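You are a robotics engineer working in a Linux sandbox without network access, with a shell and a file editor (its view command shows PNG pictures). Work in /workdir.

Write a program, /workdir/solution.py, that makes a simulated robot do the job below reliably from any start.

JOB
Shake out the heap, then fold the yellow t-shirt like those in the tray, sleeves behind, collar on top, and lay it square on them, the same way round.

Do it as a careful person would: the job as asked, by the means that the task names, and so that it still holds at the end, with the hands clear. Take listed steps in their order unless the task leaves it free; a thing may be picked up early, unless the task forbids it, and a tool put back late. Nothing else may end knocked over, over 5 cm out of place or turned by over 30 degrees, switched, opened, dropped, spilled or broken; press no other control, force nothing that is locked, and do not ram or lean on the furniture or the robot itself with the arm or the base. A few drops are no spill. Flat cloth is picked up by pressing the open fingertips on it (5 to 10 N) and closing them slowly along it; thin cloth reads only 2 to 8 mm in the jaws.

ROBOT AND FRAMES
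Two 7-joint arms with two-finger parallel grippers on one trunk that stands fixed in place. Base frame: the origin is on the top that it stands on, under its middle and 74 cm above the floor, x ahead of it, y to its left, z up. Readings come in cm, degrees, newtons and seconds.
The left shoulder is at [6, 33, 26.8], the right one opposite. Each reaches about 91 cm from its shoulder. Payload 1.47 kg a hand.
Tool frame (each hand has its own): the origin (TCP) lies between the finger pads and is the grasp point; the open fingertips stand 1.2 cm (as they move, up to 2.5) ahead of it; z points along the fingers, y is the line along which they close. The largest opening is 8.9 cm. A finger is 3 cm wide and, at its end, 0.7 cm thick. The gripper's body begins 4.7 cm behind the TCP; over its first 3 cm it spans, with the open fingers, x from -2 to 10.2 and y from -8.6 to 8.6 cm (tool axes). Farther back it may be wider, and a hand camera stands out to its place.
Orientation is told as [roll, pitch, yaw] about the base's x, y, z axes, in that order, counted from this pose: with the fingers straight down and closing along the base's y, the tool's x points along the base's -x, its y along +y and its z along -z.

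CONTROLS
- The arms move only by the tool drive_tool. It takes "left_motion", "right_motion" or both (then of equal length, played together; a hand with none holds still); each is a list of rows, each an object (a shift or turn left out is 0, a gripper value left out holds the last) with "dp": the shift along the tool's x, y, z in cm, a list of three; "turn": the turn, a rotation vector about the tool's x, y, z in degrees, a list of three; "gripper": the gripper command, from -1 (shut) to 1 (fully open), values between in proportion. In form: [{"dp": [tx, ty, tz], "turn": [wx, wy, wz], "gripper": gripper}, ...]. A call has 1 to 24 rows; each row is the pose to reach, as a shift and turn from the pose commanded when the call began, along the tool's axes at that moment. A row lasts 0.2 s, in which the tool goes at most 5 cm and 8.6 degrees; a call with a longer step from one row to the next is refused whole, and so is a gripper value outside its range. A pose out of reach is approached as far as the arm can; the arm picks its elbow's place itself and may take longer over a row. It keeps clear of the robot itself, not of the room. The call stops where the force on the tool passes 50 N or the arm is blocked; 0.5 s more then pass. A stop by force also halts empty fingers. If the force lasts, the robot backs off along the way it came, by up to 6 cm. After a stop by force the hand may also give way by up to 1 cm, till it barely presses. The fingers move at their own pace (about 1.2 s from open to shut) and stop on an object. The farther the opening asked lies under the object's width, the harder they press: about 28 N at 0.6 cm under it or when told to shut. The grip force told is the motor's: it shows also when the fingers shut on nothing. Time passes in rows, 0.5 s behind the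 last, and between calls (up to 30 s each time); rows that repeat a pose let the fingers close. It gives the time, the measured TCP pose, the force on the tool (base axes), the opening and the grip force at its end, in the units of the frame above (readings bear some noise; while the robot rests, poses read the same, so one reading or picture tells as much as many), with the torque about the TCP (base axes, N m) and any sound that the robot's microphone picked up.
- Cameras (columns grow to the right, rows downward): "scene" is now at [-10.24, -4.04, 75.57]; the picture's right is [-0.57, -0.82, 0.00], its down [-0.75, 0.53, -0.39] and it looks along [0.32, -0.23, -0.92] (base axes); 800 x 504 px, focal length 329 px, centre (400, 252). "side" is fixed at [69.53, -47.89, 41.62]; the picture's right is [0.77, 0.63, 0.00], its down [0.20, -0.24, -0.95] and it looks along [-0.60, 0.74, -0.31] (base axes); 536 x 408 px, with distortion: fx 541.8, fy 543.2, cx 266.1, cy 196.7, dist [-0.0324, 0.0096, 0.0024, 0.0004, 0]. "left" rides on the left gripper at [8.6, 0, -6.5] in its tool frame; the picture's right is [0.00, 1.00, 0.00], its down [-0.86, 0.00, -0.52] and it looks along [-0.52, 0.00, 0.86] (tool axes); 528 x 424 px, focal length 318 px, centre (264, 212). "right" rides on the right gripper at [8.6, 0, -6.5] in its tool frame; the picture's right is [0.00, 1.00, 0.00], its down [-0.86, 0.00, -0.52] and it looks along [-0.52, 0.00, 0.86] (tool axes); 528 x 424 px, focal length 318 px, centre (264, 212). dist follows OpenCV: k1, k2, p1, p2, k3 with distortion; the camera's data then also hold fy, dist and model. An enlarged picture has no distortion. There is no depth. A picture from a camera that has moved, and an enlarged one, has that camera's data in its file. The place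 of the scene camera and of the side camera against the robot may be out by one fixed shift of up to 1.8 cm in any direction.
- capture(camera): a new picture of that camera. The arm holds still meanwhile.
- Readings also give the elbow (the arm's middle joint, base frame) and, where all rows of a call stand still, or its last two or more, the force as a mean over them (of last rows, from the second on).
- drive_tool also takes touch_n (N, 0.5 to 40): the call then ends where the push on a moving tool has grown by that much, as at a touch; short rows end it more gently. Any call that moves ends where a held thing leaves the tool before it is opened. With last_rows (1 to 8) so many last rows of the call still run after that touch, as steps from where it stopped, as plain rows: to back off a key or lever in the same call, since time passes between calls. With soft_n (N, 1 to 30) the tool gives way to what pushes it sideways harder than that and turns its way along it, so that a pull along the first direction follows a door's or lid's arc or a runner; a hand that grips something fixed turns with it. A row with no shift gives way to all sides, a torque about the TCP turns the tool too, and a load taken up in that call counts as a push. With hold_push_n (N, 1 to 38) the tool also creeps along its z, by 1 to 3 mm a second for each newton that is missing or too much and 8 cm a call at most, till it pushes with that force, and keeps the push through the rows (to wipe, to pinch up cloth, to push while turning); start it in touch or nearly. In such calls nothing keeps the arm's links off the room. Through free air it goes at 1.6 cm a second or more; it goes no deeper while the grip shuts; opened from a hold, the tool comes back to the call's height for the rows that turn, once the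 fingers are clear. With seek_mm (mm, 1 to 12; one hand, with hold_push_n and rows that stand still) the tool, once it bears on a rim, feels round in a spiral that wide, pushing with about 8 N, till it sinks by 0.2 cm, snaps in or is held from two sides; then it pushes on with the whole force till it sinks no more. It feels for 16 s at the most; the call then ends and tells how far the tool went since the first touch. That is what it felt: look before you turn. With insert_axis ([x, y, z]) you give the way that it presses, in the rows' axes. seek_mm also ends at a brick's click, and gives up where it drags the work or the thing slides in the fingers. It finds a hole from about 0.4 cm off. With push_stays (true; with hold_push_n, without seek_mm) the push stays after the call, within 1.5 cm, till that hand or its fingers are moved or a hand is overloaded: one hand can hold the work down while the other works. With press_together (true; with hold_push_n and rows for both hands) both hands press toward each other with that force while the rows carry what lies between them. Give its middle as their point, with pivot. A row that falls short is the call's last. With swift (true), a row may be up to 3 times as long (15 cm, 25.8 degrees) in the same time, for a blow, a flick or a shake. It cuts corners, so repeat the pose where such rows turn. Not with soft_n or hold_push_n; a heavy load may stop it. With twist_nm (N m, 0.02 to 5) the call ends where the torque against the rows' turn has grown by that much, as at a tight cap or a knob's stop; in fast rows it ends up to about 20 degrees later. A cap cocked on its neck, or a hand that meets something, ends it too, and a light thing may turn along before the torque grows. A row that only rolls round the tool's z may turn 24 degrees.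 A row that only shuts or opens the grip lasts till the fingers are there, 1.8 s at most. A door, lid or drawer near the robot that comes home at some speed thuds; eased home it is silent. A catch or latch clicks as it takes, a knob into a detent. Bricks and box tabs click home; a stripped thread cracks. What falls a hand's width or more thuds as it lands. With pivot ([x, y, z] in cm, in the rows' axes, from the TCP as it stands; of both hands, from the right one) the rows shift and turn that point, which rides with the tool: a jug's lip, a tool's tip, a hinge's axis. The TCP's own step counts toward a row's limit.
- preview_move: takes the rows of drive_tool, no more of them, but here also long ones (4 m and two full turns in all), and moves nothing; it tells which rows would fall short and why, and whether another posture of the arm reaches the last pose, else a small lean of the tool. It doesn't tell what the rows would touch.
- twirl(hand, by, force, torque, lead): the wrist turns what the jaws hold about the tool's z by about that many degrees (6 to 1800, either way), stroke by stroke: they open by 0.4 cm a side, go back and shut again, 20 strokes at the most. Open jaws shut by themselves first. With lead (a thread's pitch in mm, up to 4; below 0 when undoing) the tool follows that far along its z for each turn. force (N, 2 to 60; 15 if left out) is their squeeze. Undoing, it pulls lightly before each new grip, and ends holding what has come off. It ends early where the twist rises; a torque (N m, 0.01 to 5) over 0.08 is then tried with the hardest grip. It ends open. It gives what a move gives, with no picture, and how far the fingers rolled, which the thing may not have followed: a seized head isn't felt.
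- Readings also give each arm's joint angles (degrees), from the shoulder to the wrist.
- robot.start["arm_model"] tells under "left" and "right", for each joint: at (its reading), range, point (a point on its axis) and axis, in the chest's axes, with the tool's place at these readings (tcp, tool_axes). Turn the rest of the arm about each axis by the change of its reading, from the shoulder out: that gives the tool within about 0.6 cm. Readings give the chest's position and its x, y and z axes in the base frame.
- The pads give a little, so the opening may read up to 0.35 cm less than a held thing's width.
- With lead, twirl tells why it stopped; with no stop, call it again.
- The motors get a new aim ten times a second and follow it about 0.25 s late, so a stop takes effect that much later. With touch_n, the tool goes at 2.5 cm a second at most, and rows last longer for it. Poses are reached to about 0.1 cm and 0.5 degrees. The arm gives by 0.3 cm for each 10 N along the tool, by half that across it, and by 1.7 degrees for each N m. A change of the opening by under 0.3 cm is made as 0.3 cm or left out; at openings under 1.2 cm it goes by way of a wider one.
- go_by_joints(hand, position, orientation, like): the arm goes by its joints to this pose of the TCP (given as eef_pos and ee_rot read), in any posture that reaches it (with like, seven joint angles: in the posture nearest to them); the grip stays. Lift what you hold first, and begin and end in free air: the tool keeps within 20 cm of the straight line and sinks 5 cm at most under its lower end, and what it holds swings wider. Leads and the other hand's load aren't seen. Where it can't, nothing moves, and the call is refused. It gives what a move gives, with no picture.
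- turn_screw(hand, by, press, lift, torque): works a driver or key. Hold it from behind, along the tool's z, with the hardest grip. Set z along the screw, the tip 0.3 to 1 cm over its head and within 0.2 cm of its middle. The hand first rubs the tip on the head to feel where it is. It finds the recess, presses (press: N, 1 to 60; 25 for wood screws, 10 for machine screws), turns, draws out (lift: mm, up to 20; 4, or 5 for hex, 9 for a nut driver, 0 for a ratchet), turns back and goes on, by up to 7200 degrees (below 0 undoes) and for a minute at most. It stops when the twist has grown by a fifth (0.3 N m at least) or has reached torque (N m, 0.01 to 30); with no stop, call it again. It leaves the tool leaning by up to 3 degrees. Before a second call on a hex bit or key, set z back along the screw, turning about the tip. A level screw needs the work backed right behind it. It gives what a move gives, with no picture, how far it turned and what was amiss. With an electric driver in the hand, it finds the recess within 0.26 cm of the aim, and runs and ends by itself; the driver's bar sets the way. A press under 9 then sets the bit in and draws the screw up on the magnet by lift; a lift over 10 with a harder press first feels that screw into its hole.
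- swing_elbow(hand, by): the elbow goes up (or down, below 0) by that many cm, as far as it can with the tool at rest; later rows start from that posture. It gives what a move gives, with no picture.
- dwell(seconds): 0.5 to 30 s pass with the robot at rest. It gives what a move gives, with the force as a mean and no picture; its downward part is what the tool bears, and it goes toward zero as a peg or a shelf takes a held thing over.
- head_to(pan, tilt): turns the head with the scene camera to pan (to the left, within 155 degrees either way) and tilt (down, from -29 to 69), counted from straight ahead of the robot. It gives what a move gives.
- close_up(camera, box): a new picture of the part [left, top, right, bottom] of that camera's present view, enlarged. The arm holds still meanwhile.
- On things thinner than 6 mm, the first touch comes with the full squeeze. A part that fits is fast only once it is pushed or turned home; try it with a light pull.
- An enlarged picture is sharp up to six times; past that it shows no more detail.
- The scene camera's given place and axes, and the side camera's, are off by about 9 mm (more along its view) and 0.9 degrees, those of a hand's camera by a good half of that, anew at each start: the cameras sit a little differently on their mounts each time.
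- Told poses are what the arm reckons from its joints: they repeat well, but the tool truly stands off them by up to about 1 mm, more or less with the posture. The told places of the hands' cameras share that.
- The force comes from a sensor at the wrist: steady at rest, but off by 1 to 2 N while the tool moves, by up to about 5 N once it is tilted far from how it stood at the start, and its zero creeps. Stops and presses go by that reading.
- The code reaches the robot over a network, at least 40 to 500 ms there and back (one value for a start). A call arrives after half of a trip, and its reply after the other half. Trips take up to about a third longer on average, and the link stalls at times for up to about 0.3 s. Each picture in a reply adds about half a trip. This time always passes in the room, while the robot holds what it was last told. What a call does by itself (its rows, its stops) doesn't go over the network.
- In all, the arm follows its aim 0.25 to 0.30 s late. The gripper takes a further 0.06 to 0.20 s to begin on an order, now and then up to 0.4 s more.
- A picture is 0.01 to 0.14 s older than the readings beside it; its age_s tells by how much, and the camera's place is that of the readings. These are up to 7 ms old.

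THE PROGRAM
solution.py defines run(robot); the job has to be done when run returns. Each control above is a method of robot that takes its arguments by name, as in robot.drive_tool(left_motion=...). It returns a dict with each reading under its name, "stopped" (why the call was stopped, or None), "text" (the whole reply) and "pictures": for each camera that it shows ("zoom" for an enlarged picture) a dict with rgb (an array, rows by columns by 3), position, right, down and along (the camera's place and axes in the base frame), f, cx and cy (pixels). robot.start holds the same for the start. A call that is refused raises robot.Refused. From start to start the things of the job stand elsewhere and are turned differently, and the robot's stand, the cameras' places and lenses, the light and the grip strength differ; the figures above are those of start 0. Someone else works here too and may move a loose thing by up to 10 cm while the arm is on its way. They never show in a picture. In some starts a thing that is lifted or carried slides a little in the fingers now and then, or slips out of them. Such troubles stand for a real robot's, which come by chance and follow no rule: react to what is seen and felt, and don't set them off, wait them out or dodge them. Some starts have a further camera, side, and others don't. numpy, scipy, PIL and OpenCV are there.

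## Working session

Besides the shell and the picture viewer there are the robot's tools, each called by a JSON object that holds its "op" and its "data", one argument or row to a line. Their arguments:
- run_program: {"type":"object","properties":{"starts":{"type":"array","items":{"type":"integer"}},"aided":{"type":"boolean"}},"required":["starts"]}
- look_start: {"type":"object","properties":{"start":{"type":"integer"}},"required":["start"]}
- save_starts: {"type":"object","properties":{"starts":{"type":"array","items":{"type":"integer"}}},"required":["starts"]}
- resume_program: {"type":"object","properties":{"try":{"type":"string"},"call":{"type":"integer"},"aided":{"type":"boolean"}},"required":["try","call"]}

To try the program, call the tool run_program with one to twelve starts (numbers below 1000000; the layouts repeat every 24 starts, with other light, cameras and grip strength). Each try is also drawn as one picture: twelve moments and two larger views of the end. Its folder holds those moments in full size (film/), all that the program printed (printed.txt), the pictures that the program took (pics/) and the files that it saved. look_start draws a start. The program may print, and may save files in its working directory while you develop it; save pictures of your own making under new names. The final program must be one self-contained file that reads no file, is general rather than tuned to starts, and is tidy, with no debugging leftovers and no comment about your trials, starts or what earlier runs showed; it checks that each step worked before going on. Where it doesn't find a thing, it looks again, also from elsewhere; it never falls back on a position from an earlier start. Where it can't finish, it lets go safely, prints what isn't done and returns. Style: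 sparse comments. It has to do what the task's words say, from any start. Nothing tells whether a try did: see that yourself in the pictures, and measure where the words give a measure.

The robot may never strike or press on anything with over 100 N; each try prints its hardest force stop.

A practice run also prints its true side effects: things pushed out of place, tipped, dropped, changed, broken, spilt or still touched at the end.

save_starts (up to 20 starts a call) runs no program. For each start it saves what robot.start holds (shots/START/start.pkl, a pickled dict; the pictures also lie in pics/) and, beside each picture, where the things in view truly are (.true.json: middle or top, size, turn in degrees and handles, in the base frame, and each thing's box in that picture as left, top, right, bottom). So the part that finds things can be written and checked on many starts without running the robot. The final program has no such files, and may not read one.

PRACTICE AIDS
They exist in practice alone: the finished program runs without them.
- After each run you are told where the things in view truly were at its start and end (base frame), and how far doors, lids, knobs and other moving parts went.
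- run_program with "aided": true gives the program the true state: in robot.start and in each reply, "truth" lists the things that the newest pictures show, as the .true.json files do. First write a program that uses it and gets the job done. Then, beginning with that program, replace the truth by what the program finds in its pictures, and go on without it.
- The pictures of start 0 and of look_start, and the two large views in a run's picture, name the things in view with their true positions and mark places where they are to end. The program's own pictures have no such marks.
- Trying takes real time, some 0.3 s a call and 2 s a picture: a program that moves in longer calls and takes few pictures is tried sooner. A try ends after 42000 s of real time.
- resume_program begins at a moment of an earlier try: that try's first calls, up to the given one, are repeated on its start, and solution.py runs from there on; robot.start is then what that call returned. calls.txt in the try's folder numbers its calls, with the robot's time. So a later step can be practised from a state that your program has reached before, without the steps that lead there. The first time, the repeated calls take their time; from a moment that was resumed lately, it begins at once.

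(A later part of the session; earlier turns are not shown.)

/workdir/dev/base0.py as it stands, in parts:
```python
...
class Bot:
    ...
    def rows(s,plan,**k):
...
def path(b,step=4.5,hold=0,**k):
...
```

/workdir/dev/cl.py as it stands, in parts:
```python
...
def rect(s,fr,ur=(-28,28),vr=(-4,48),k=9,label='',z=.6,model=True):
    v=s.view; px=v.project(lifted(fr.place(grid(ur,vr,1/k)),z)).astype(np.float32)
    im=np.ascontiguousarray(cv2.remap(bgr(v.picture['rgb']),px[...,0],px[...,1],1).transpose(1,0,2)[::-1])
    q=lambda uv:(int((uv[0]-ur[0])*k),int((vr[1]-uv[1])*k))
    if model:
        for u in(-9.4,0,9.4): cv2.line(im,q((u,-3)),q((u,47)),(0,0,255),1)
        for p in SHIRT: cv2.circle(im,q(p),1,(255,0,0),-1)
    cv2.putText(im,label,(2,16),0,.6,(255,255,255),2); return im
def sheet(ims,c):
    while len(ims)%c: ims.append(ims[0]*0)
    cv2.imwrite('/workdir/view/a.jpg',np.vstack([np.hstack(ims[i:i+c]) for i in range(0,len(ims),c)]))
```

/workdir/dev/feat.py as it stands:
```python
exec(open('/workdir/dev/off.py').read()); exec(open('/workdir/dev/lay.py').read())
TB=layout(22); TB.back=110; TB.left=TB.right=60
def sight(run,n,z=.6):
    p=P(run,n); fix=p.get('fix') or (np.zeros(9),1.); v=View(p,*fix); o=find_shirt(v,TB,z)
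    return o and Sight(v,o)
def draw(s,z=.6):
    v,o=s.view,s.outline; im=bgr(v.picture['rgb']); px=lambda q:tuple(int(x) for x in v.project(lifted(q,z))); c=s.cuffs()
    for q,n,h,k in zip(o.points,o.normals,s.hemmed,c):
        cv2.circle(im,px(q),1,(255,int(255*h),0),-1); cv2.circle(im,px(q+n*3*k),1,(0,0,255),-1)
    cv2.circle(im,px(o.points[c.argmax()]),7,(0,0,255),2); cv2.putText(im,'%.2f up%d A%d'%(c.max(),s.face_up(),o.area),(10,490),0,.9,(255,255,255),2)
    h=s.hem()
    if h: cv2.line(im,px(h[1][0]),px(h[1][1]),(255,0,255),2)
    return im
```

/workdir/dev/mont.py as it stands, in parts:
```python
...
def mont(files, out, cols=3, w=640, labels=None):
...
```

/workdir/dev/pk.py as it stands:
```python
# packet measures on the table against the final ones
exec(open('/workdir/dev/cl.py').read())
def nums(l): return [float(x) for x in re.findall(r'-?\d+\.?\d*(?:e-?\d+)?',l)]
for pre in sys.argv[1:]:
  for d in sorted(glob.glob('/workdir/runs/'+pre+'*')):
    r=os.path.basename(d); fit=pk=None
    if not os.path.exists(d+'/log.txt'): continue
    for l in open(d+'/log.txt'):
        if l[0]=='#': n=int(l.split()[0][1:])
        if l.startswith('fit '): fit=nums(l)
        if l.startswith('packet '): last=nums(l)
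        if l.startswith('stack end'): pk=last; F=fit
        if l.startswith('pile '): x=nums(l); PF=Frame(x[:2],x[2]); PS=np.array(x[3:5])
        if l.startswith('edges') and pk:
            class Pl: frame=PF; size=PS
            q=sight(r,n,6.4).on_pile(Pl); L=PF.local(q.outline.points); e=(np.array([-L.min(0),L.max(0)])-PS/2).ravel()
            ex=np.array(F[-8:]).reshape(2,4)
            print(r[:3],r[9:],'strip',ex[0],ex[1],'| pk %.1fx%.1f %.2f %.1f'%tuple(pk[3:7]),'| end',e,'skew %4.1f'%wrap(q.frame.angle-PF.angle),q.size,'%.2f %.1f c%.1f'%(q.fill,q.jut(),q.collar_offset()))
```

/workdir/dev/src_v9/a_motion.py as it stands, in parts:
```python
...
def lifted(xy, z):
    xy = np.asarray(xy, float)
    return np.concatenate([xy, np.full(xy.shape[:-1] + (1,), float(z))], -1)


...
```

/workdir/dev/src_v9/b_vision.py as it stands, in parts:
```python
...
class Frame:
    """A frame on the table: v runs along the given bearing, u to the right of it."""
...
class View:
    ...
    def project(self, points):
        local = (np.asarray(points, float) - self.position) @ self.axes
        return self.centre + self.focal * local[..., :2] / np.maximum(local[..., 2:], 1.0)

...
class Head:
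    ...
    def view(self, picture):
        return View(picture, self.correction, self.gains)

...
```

```bash
cd /workdir; for d in runs/051*; do echo "== $d"; grep -E "^(VARIANT|STAGE|Trying|Starting|REJ|TIME|The shirt|Letting|Traceback)" $d/log.txt | sed 's/STAGE //' | uniq -c | awk '{n=$1; $1=""; printf "%s%s;", $0, (n>1?" x" n:"")} END{print ""}' | cut -c1-1100; done; python3 dev/pk.py 051
```

```text
== runs/051_start504
 VARIANT 1.5 1.2; survey; shake_out x3; fold_sides; Trying again: stopped in row 9 (right hand): the force on the tool passed its limit at 62 N (the readings are from after the stop); the commanded pose is now the measured one.; fold_sides; Trying again: the cloth is out of reach.; fold_sides; Trying again: the cloth is out of reach.; fold_sides; Trying again: the cloth is out of reach.; fold_sides; Trying again: the cloth is out of reach.; fold_sides; Trying again: the cloth is out of reach.; fold_sides; Trying again: the cloth is out of reach.; fold_sides; Trying again: the cloth is out of reach.; Starting over: a step failed again and again.; clear_pile x2; shake_out x6; fold_sides x4; fold_in_half x2; stack; pat_down; inspect; VARIANT 0.0 2.0; Starting over: forced.; clear_pile x2; shake_out; Trying again: the way is out of reach.; shake_out; TIME;
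== runs/051_start505
 VARIANT 0 2.0; survey; shake_out x3; fold_sides x4; fold_in_half x2; stack; pat_down; inspect; VARIANT 1.5 1.2000000000000002; Starting over: forced.; clear_pile x2; shake_out x4; Trying again: the cloth is out of reach.; shake_out x4; fold_sides x4; fold_in_half x2; stack; pat_down; inspect; The shirt is folded and lies on the pile.;
== runs/051_start506
 VARIANT 1.5 1.2; survey; shake_out x3; fold_sides x4; fold_in_half x2; stack; pat_down; inspect; VARIANT 0.0 2.0; Starting over: forced.; clear_pile x2; shake_out x11; Starting over: a step failed again and again.; clear_pile; shake_out x2; TIME;
== runs/051_start507
 VARIANT 1.5 2.0; survey; shake_out x3; fold_sides x3; fold_in_half x2; stack; pat_down; inspect; VARIANT 0.0 1.2000000000000002; Starting over: forced.; clear_pile x2; shake_out x2; Trying again: the cloth is out of reach.; shake_out x3; fold_sides x3; fold_in_half x2; stack; pat_down; inspect; The shirt is folded and lies on the pile.;
== runs/051_start508
 VARIANT 1.5 1.2; survey; shake_out x4; fold_sides x4; fold_in_half x2; stack; pat_down; inspect; REJECTED the shirt does not lie square on the pile; VARIANT 0.0 2.0; Starting over: forced.; clear_pile x2; shake_out x11; Starting over: a step failed again and again.; clear_pile; shake_out x4; TIME;
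== runs/051_start509
 VARIANT 0 2.0; survey; shake_out x3; fold_sides x3; Trying again: the cloth is not in the fingers.; fold_sides x2; fold_in_half x2; stack; pat_down; inspect; VARIANT 1.5 1.2000000000000002; Starting over: forced.; clear_pile x2; shake_out; Trying again: the cloth is not in the fingers.; shake_out x6; fold_sides x4; fold_in_half x2; stack; pat_down; inspect; The shirt is folded and lies on the pile.;
== runs/051_start511
 VARIANT 0 1.2; survey; shake_out x3; fold_sides x4; fold_in_half x2; stack; pat_down; inspect; VARIANT 1.5 2.0; Starting over: forced.; clear_pile x2; shake_out x6; fold_sides x4; fold_in_half x2; stack; pat_down; inspect; The shirt is folded and lies on the pile.;
== runs/051_start512
 VARIANT 0 2.0; survey; shake_out x3; fold_sides x4; fold_in_half x2; stack; pat_down; inspect; VARIANT 1.5 1.2000000000000002; Starting over: forced.; clear_pile x2; shake_out x5; Trying again: a hand did not arrive.; shake_out x6; Starting over: a step failed again and again.; clear_pile; shake_out x7; TIME;
== runs/051_start517
 VARIANT 0 2.0; survey; shake_out x3; fold_sides x4; fold_in_half x2; stack; pat_down; inspect; VARIANT 1.5 1.2000000000000002; Starting over: forced.; clear_pile x2; shake_out x4; fold_sides x4; fold_in_half x2; stack; pat_down; inspect; The shirt is folded and lies on the pile.;
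== runs/051_start521
 VARIANT 1.5 1.2; survey; shake_out x3; fold_sides x4; fold_in_half x2; stack; pat_down; inspect; VARIANT 0.0 2.0; Starting over: forced.; clear_pile x2; shake_out x2; Trying again: the cloth is not in the fingers.; shake_out x9; Starting over: a step failed again and again.; clear_pile; shake_out x5; TIME;
== runs/051_start523
 VARIANT 0 2.0; survey; shake_out x3; fold_sides x4; fold_in_half x2; stack; pat_down; inspect; VARIANT 1.5 1.2000000000000002; Starting over: forced.; clear_pile x2; shake_out x11; Starting over: a step failed again and again.; clear_pile; shake_out x7; TIME;
== runs/051_start526
 VARIANT 1.5 1.2; survey; shake_out x5; fold_sides x3; fold_in_half x2; stack; pat_down; inspect; VARIANT 0.0 2.0; Starting over: forced.; clear_pile x2; shake_out x11; Starting over: a step failed again and again.; clear_pile; shake_out x3; TIME;
051 504 strip [8.  8.3 8.3 8.3] [ 8.3  9.6 10.2 10.6] | pk 19.1x21.4 0.93 0.4 | end [ 0.1  0.6 -0.2  0.1] skew  0.8 [18.8 23.6] 0.86 0.5 c0.8
051 505 strip [ 9.2  9.8 10.1 10.1] [8.5 8.4 8.1 7.8] | pk 18.5x22.0 0.92 0.4 | end [ 0.3  0.5 -0.3 -0.8] skew  1.1 [18.9 22.5] 0.87 0.5 c0.8
051 505 strip [7.4 8.8 9.6 9.9] [8.7 8.8 8.6 8.9] | pk 19.0x20.8 0.93 0.2 | end [-0.5  1.2  0.3 -2.2] skew -1.2 [18.9 22.1] 0.89 0.3 c0.2
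051 506 strip [7.9 8.4 8.4 8.5] [ 8.5 10.2 11.  10.9] | pk 19.6x21.3 0.92 0.2 | end [ 0.6  0.5 -0.4 -0.2] skew  3.4 [18.9 22.9] 0.85 0.5 c0.2
051 507 strip [ 8.7  9.4 10.1 10.2] [9.  9.3 9.5 9.7] | pk 20.1x21.5 0.93 0.2 | end [ 0.3 -0.6  0.9  0.5] skew -0.7 [20.2 23.2] 0.88 0.5 c0.5
051 507 strip [8.9 9.7 9.9 9.9] [9.  8.9 8.6 8.5] | pk 19.0x21.9 0.93 0.1 | end [-0.1 -1.4  0.2  0.4] skew  0.4 [19.2 22.2] 0.90 0.4 c0.2
051 508 strip [8.9 9.1 8.9 8.9] [10.   9.4  9.5  9.5] | pk 20.1x21.1 0.89 1.2 | end [ 0.1  0.1 -0.5  0.4] skew  5.9 [18.5 23.7] 0.85 1.5 c0.0
051 509 strip [8.5 8.8 8.8 8.8] [9.4 9.3 9.3 9.8] | pk 19.0x21.3 0.92 0.3 | end [-0.4  0.7  0.7 -1. ] skew  0.8 [19.3 22.4] 0.88 0.6 c0.0
051 509 strip [8.2 8.3 8.7 8.8] [8.5 9.3 9.4 9.4] | pk 18.5x22.1 0.91 0.4 | end [-0.3  0.  -0.3 -0.9] skew -2.2 [18.4 21.8] 0.88 1.2 c0.0
051 511 strip [7.6 8.5 8.7 8.8] [8.4 8.8 9.  8.8] | pk 17.9x21.8 0.94 0.2 | end [-0.7  0.3 -0.  -0.8] skew -0.8 [18.2 22.4] 0.90 0.3 c0.2
051 511 strip [8.1 8.2 8.5 8.6] [ 8.3 10.1 10.7 10.7] | pk 19.4x22.0 0.91 0.1 | end [ 0.1  0.7 -0.6 -1.8] skew -0.0 [18.4 21.8] 0.89 0.3 c0.0
051 512 strip [8.8 9.1 9.1 9. ] [9.8 9.6 9.6 9.4] | pk 19.3x21.5 0.93 0.3 | end [-0.5  1.3  1.2 -1.9] skew -1.9 [19.7 22.7] 0.84 0.5 c0.5
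051 517 strip [8.5 8.9 9.  8.8] [ 8.5  8.4  9.2 10. ] | pk 18.8x22.6 0.88 0.5 | end [ 1.   1.3 -1.9 -1.9] skew  2.9 [18.  21.8] 0.85 1.0 c0.0
051 517 strip [8.  8.4 8.4 8.4] [ 8.4 10.2 10.6 10.8] | pk 19.3x21.7 0.93 0.3 | end [-0.2  0.3 -0.1 -0.9] skew -1.3 [18.7 22.3] 0.88 0.4 c0.8
051 521 strip [8.4 9.1 9.3 9.6] [ 8.4  9.7 10.4 10.5] | pk 20.2x21.4 0.90 0.1 | end [0.7 0.1 0.4 0. ] skew -1.8 [20.2 23. ] 0.86 1.2 c0.5
051 523 strip [9.1 9.7 9.5 9.2] [8.7 8.8 8.9 9.4] | pk 18.7x22.2 0.89 0.2 | end [ 0.3  0.6 -0.5  0.5] skew  4.5 [18.7 23.5] 0.85 0.6 c0.2
051 526 strip [ 9.7 10.3 10.5 10.5] [8.  8.8 9.  9.3] | pk 20.0x22.1 0.91 0.3 | end [ 0.3  1.3  0.3 -0.8] skew -2.0 [19.4 23.1] 0.89 0.4 c0.2
```

```bash
cd /workdir; cat > dev/s5.py <<'E'
# seam, strip, packet and end views of every pass of a dev run
exec(open('/workdir/dev/cl.py').read())
def nums(l): return [float(x) for x in re.findall(r'-?\d+\.?\d*(?:e-?\d+)?',l)]
cols=[]
for d in sorted(glob.glob('/workdir/runs/'+sys.argv[1]+'*')):
    r=os.path.basename(d); L=[];K=None; lab=''
    for l in open(d+'/log.txt'):
        if l[0]=='#': n=int(l.split()[0][1:])
        if l.startswith('VARIANT'): lab=' '.join('%g'%round(x,1) for x in nums(l))
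        if l.startswith('fit '): x=nums(l); L.append((n,Frame(x[:2],x[2])))
        if l.startswith('stack end'): K=KK
        if l.startswith('packet '): KK=n
        if l.startswith('pile '): x=nums(l); PF=Frame(x[:2],x[2])
        if l.startswith('edges'): cols.append((lab,r,L[-3],L[-1],K,n,PF))
cols.sort(key=lambda c:c[0]); cols=cols[eval('slice(%s)'%(sys.argv[2] if len(sys.argv)>2 else 'None'))]
k=min(1920/len(cols)/25,9); rows=[[],[],[],[]]
for lab,r,a,b,K,E,PF in cols:
    for i,(n,F) in enumerate([a,b,(K,b[1])]): rows[i].append(rect(sight(r,n),F,(-12,13),(-2,46) if i<2 else (16,46),k,r[9:]+' '+lab,model=False))
    rows[3].append(rect(sight(r,E,6.4),PF,(-12.5,12.5),(-15,15),k,'',6.2,False))
cv2.imwrite('/workdir/view/a.jpg',np.vstack([np.hstack(x) for x in rows]))
E
python3 dev/s5.py 051 6,17
```

```text
(no output)
```

View /workdir/view/a.jpg

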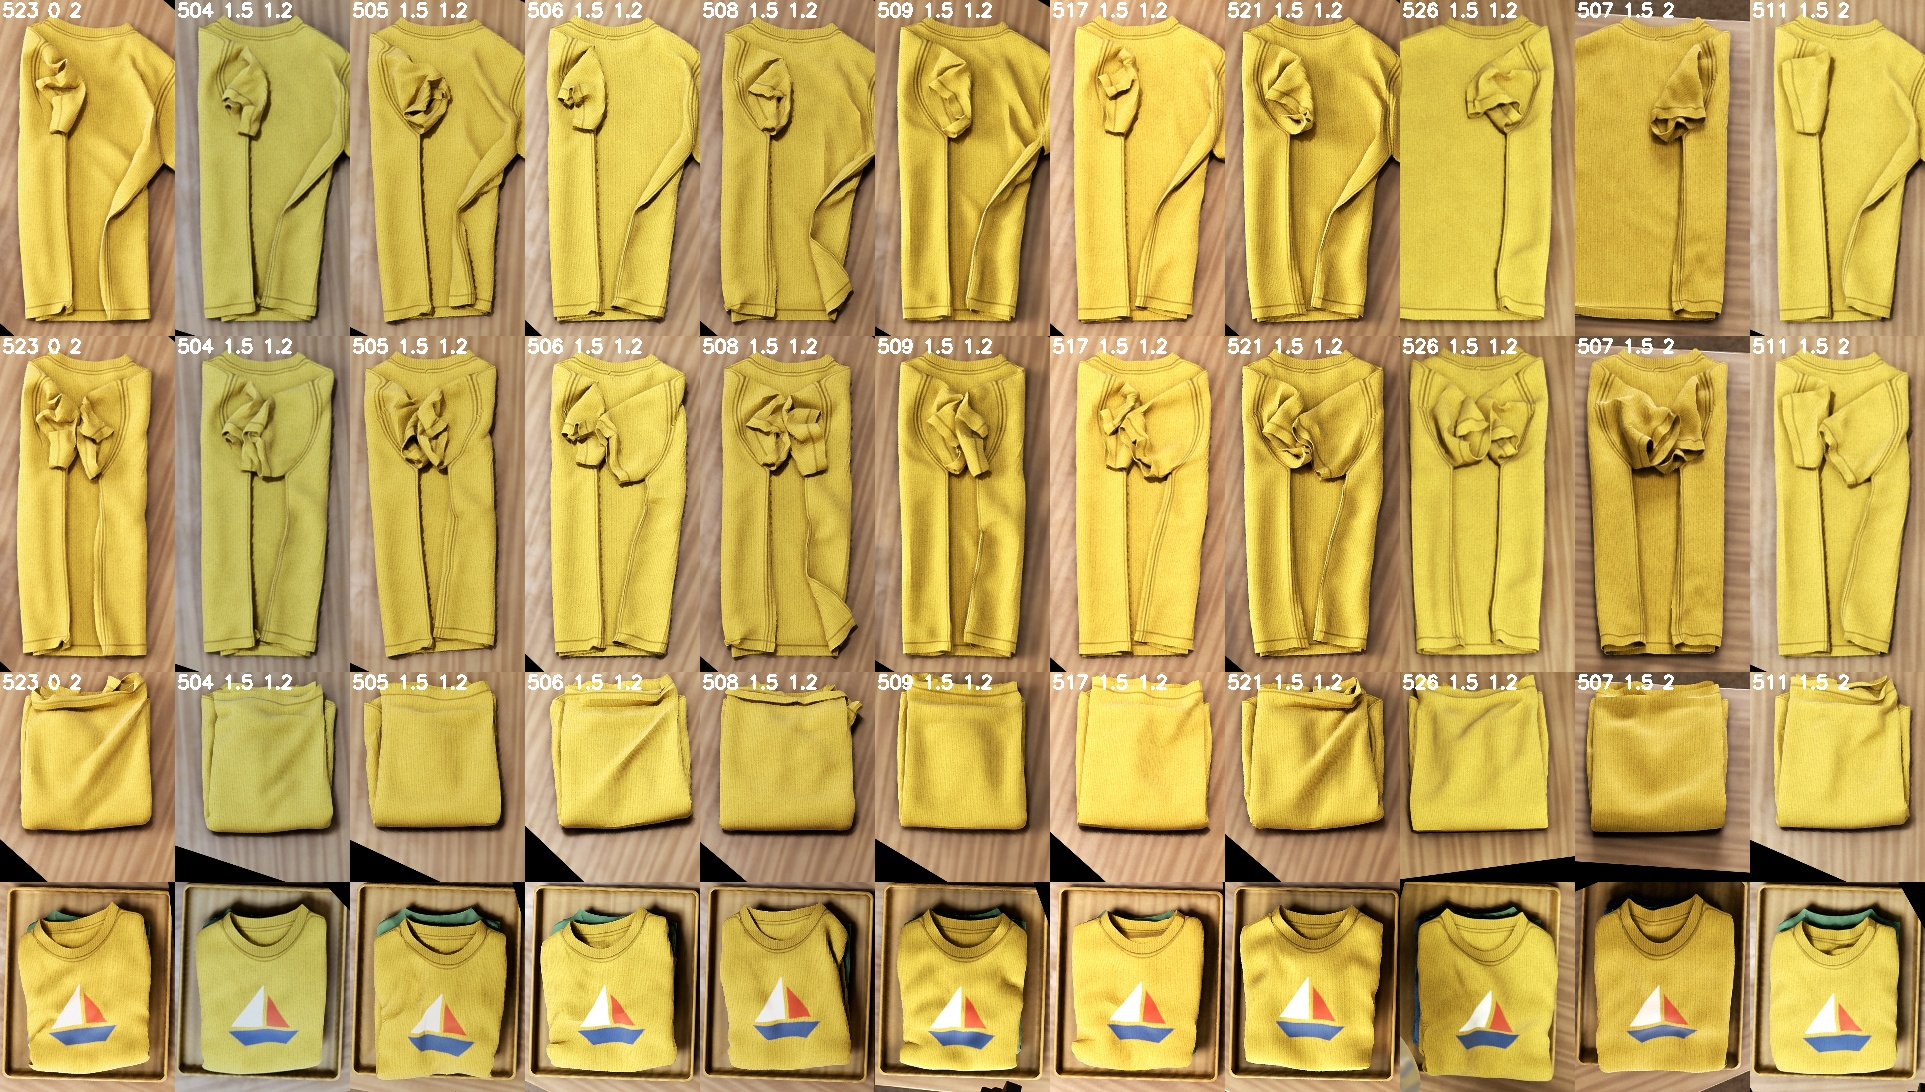

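```bash
cd /workdir; cat > dev/so.py <<'E'
# sights of the shake-out after the nth 'Starting over', with the chosen cuffs
exec(open('/workdir/dev/cl.py').read())
def nums(l): return [float(x) for x in re.findall(r'-?\d+\.?\d*(?:e-?\d+)?',l)]
ims=[];lab=[]
for a in sys.argv[3:]:
    r,sl=(a.split(':')+['None'])[:2]; on='forced' not in open('/workdir/runs/'+r+'/log.txt').read(); I=[]; st=''
    for l in open('/workdir/runs/'+r+'/log.txt'):
        if l[0]=='#': n=int(l.split()[0][1:])
        if 'forced' in l: on=True
        if l.startswith('STAGE'): st=l.split()[1]; new='*'
        if not on or st not in('shake_out','clear_pile'): continue
        if l.startswith('SEE'):
            s=sight(r,n); I.append([draw(s) if s else bgr(P(r,n)['rgb']),f'{r[9:]} {n}{new}',s]); new=''
        if l.startswith('cuff') and I[-1][2]:
            x=nums(l); I[-1][1]+=' %s%.2f'%(l[5],x[0]); cv2.circle(I[-1][0],tuple(int(q) for q in I[-1][2].view.project(lifted(x[1:3],.6))),14,(0,255,0) if l[5]=='l' else (255,255,0),3)
        if l.startswith('span'): I[-1][1]+=' S%.0f'%nums(l)[0]
    for i,l,_ in I[eval('slice(%s)'%sl)]: ims.append(i); lab.append(l)
mont(ims,'/workdir/view/a.jpg',int(sys.argv[1]),int(sys.argv[2]),lab); print(len(ims))
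E
python3 dev/so.py 6 325 051_start506
```

```text
21
```

View /workdir/view/a.jpg

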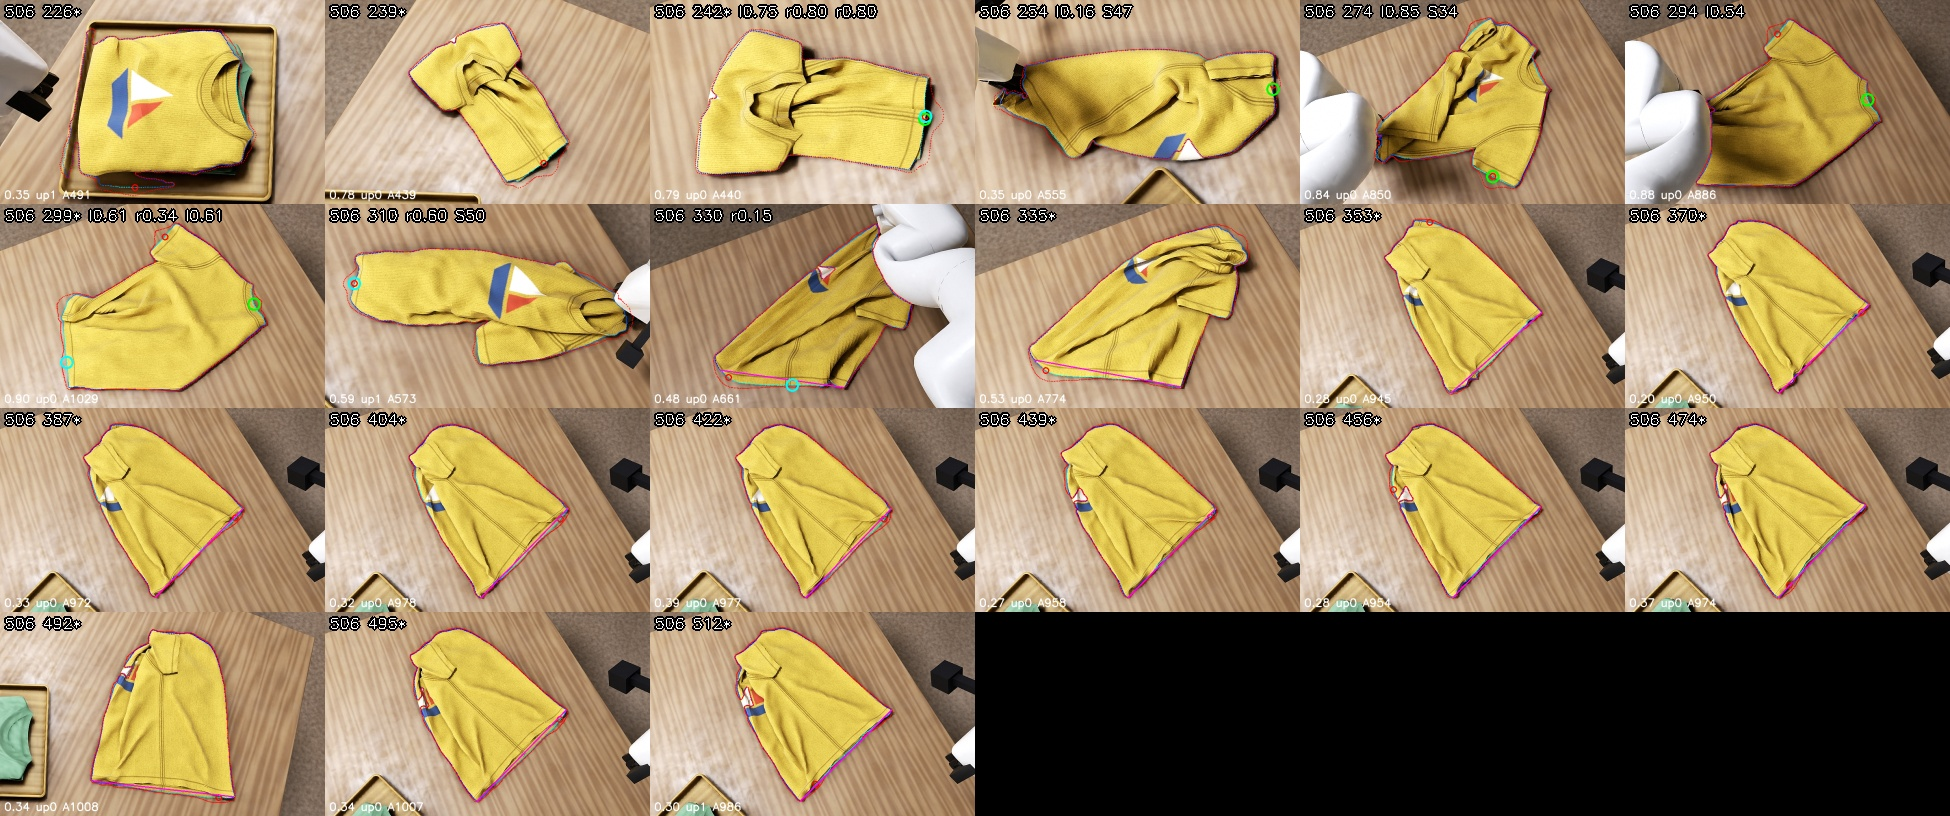

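```bash
cd /workdir; python3 dev/so.py 8 245 051_start508:1,17 051_start512:1,17 051_start521:1,17 051_start523:1,17 051_start526:1,17
```

```text
80
```

View /workdir/view/a.jpg

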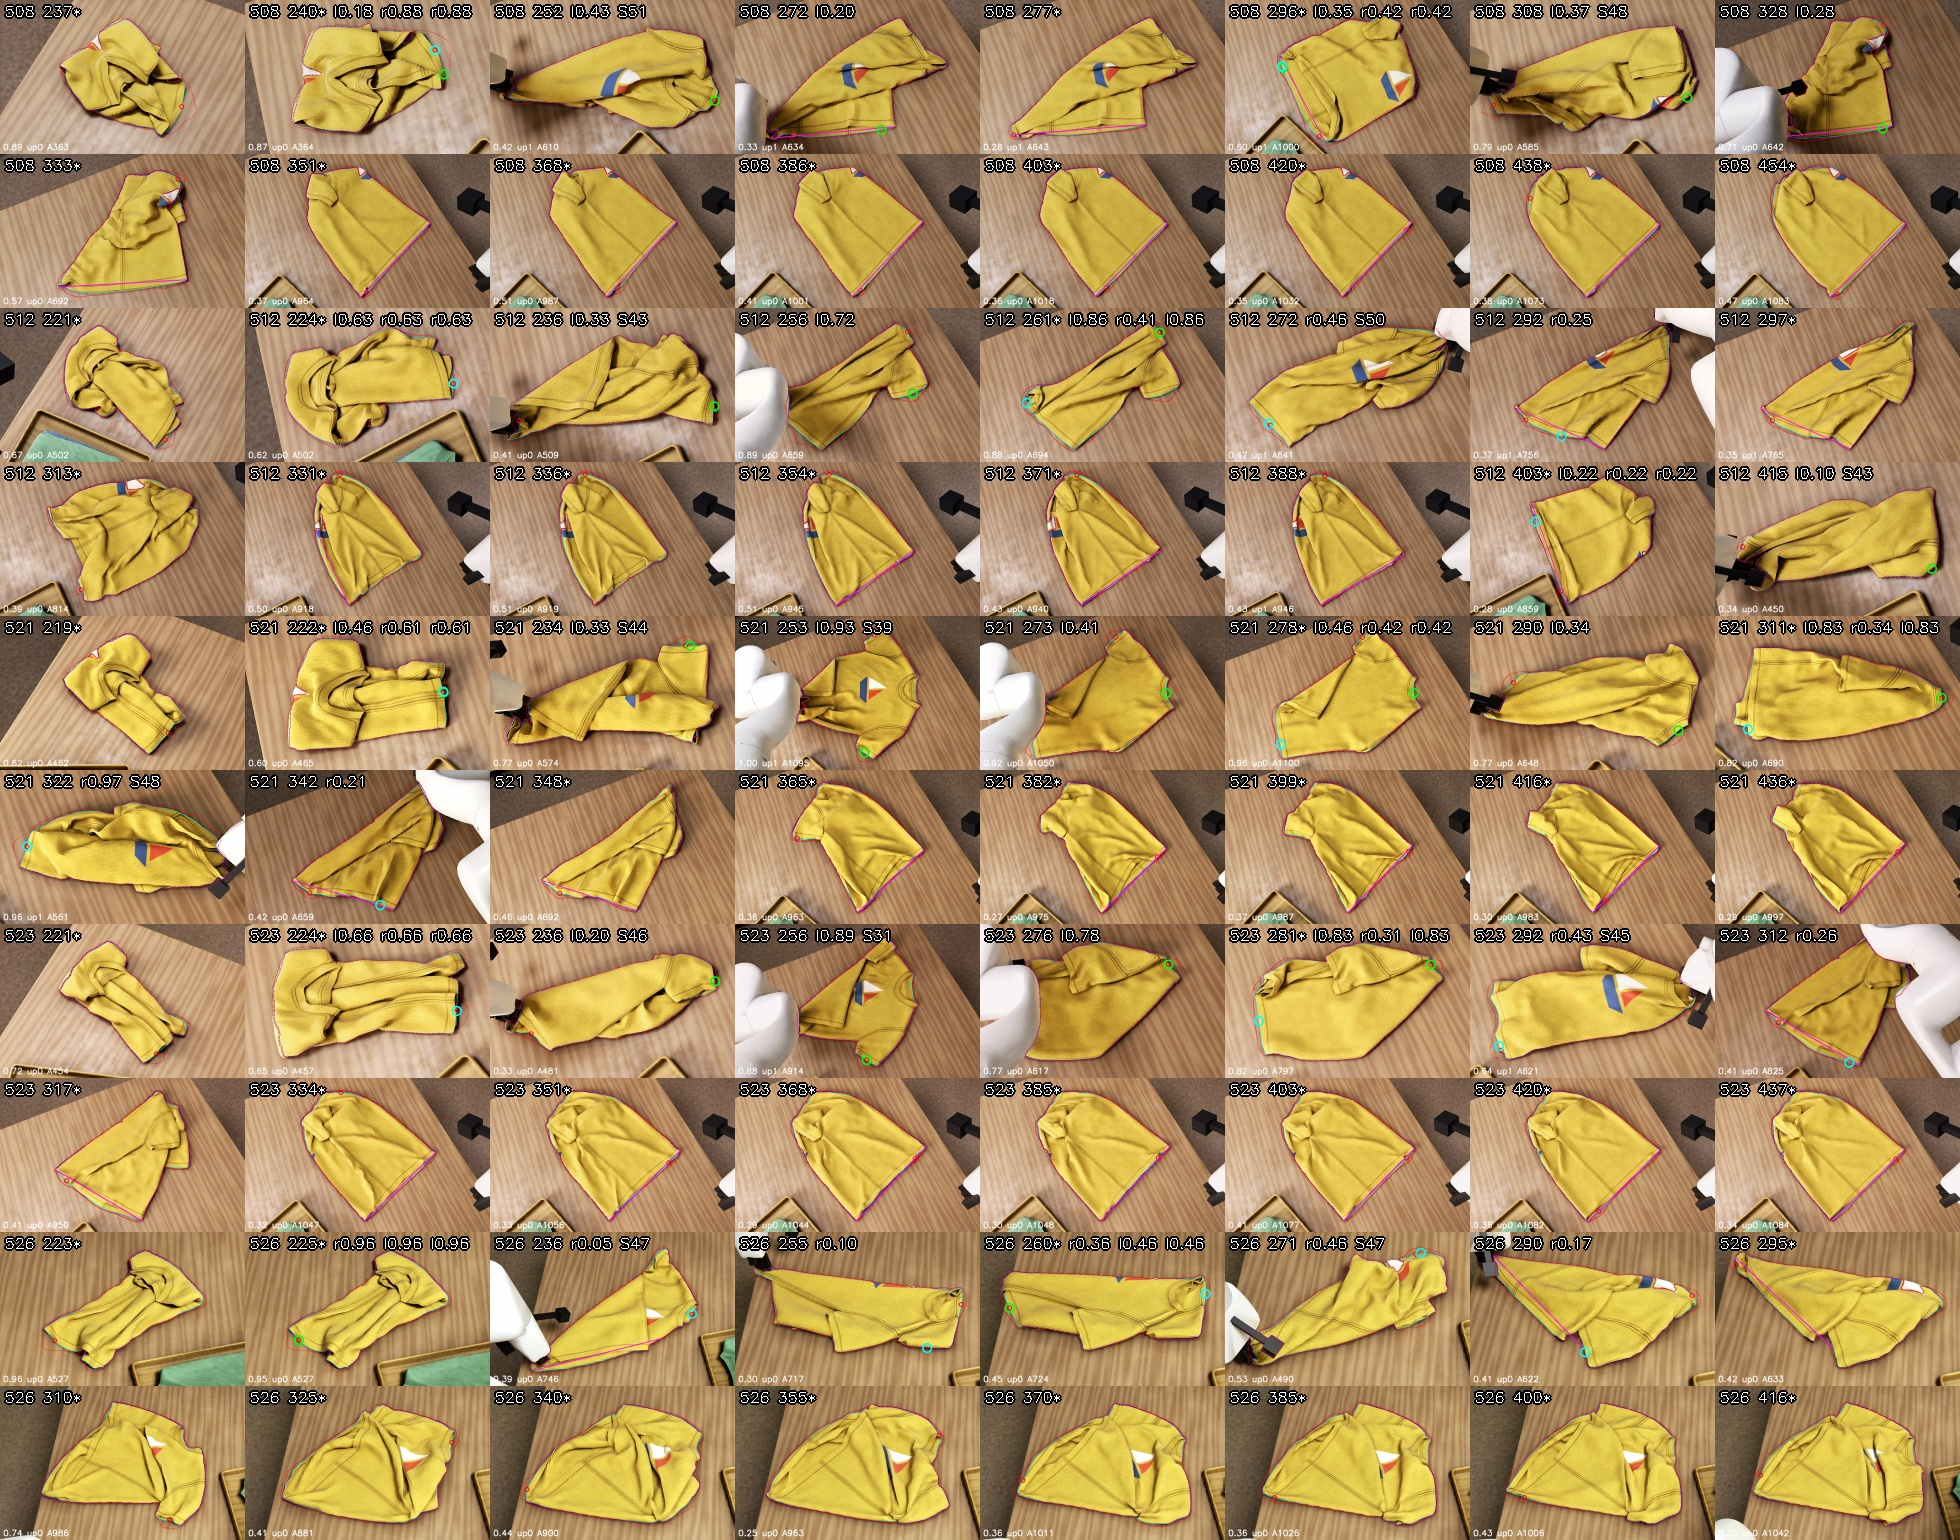

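```bash
cd /workdir; cat > /tmp/v.py <<'E'
exec(open('/workdir/dev/cl.py').read())
ims=[]
for r,n in(('506',299),('506',310),('523',317),('512',272),('526',260),('508',368)):
    p=P('051_start'+r,n); ims.append(cv2.resize(bgr(p['rgb']),None,fx=1.2,fy=1.2,interpolation=cv2.INTER_CUBIC)); print(p['f'],[ (t.get('own_corners'),t.get('neck')) for t in p['truth'] if 'yellow' in t['name']])
sheet(ims,2)
E
python3 /tmp/v.py; grep -h "^flat" runs/051_start{506,508,512,521,523,526,505,509,511}/log.txt | python3 -c "
import sys,re
for l in sys.stdin:
    x=[float(a) for a in re.findall(r'-?\d+\.?\d*(?:e-?\d+)?',l)]; print('| %.1f/%.1f %.0f %.0f'%tuple(x[3:7]),end=' ')
"
```

```text
953.1 [([[-48.6, -10.8, 0.2], [-61.9, -8.0, 1.4], [-72.2, 23.6, 1.1], [-46.8, 9.9, 0.1]], [-46.8, 29.5, 0.7])]
1175.3 [([[-46.5, 4.6, 0.6], [-47.6, 3.9, 1.5], [-26.8, 15.1, 0.1], [-36.8, 26.8, 0.1]], [-24.0, 39.2, 2.2])]
861.0 [([[-40.8, -1.6, 0.2], [-48.4, -5.2, 1.2], [-49.6, 27.7, 0.9], [-42.0, 27.3, 0.3]], [-65.7, 31.1, 0.2])]
1185.4 [([[-43.1, -3.6, 0.5], [-45.4, -4.1, 0.8], [-41.5, 19.5, 0.1], [-54.2, 16.2, 0.1]], [-46.3, 37.4, 2.3])]
1467.9 [([[51.8, 30.5, 0.2], [65.0, 41.6, -1.6], [46.5, 18.9, 0.2], [52.0, -2.6, 0.1]], [61.7, -1.1, 1.1])]
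806.6 [([[-30.2, 23.8, 0.5], [-29.3, 21.9, 0.2], [-52.2, 10.4, 0.1], [-62.1, 7.8, 3.0]], [-60.4, 9.9, 0.1])]
| 0.2/0.7 18 21 | 2.3/8.6 8 16 | 2.3/8.9 9 16 | 2.1/8.7 9 15 | 2.1/8.9 9 16 | 2.1/9.2 9 16 | 2.2/9.6 9 16 | 2.2/9.9 9 16 | 2.1/10.2 9 16 | 2.0/9.9 10 16 | 0.7/3.3 20 20 | 0.5/1.6 20 20 | 2.3/10.0 11 16 | 2.1/9.5 11 16 | 2.0/8.9 12 16 | 1.9/8.9 13 16 | 1.8/8.6 13 15 | 1.5/6.9 14 15 | 1.4/6.5 15 15 | 1.3/6.2 14 15 | 1.3/6.4 14 15 | 1.3/6.0 13 15 | 0.3/0.9 19 20 | 2.6/10.6 9 15 | 2.6/10.7 9 15 | 2.3/10.5 10 15 | 2.2/8.5 13 12 | 2.1/8.3 13 11 | 3.2/9.1 10 16 | 3.2/9.8 10 16 | 3.2/9.3 10 16 | 2.9/8.4 16 10 | 2.5/7.8 16 10 | 2.5/8.2 16 10 | 0.3/0.9 20 20 | 2.6/7.5 13 16 | 2.3/7.8 11 16 | 2.3/7.7 12 16 | 2.1/6.9 10 16 | 1.9/5.8 10 16 | 1.8/6.2 11 16 | 1.9/6.4 12 16 | 2.3/6.7 11 16 | 2.2/6.1 12 15 | 2.2/6.2 12 15 | 2.0/5.9 12 15 | 0.2/0.9 19 20 | 1.7/7.2 15 13 | 1.6/7.4 15 13 | 1.6/7.1 14 13 | 1.6/7.1 13 15 | 1.4/5.8 14 15 | 1.3/5.6 13 15 | 1.3/5.9 14 15 | 1.3/6.2 14 14 | 1.3/5.9 14 15 | 1.4/5.9 14 15 | 1.4/6.0 14 15 | 1.4/6.3 14 15 | 1.4/6.3 14 14 | 1.5/6.7 14 15 | 0.2/0.7 21 19 | 4.2/13.5 15 9 | 3.7/12.9 9 16 | 3.9/13.4 10 16 | 3.8/13.0 11 16 | 3.9/12.6 11 16 | 3.9/12.7 13 15 | 3.9/13.1 13 15 | 4.2/12.4 8 19 | 4.5/13.5 8 19 | 4.2/12.8 8 19 | 0.3/1.9 20 20 | 0.2/1.1 20 20 | 0.2/1.0 21 20 | 1.2/6.1 19 19 | 1.2/3.6 17 19 | 1.4/3.8 16 18 | 0.8/2.4 19 19 | 0.3/1.1 20 20 | 0.2/0.7 20 20 | 4.2/15.1 16 7 | 0.3/1.1 19 20 
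```

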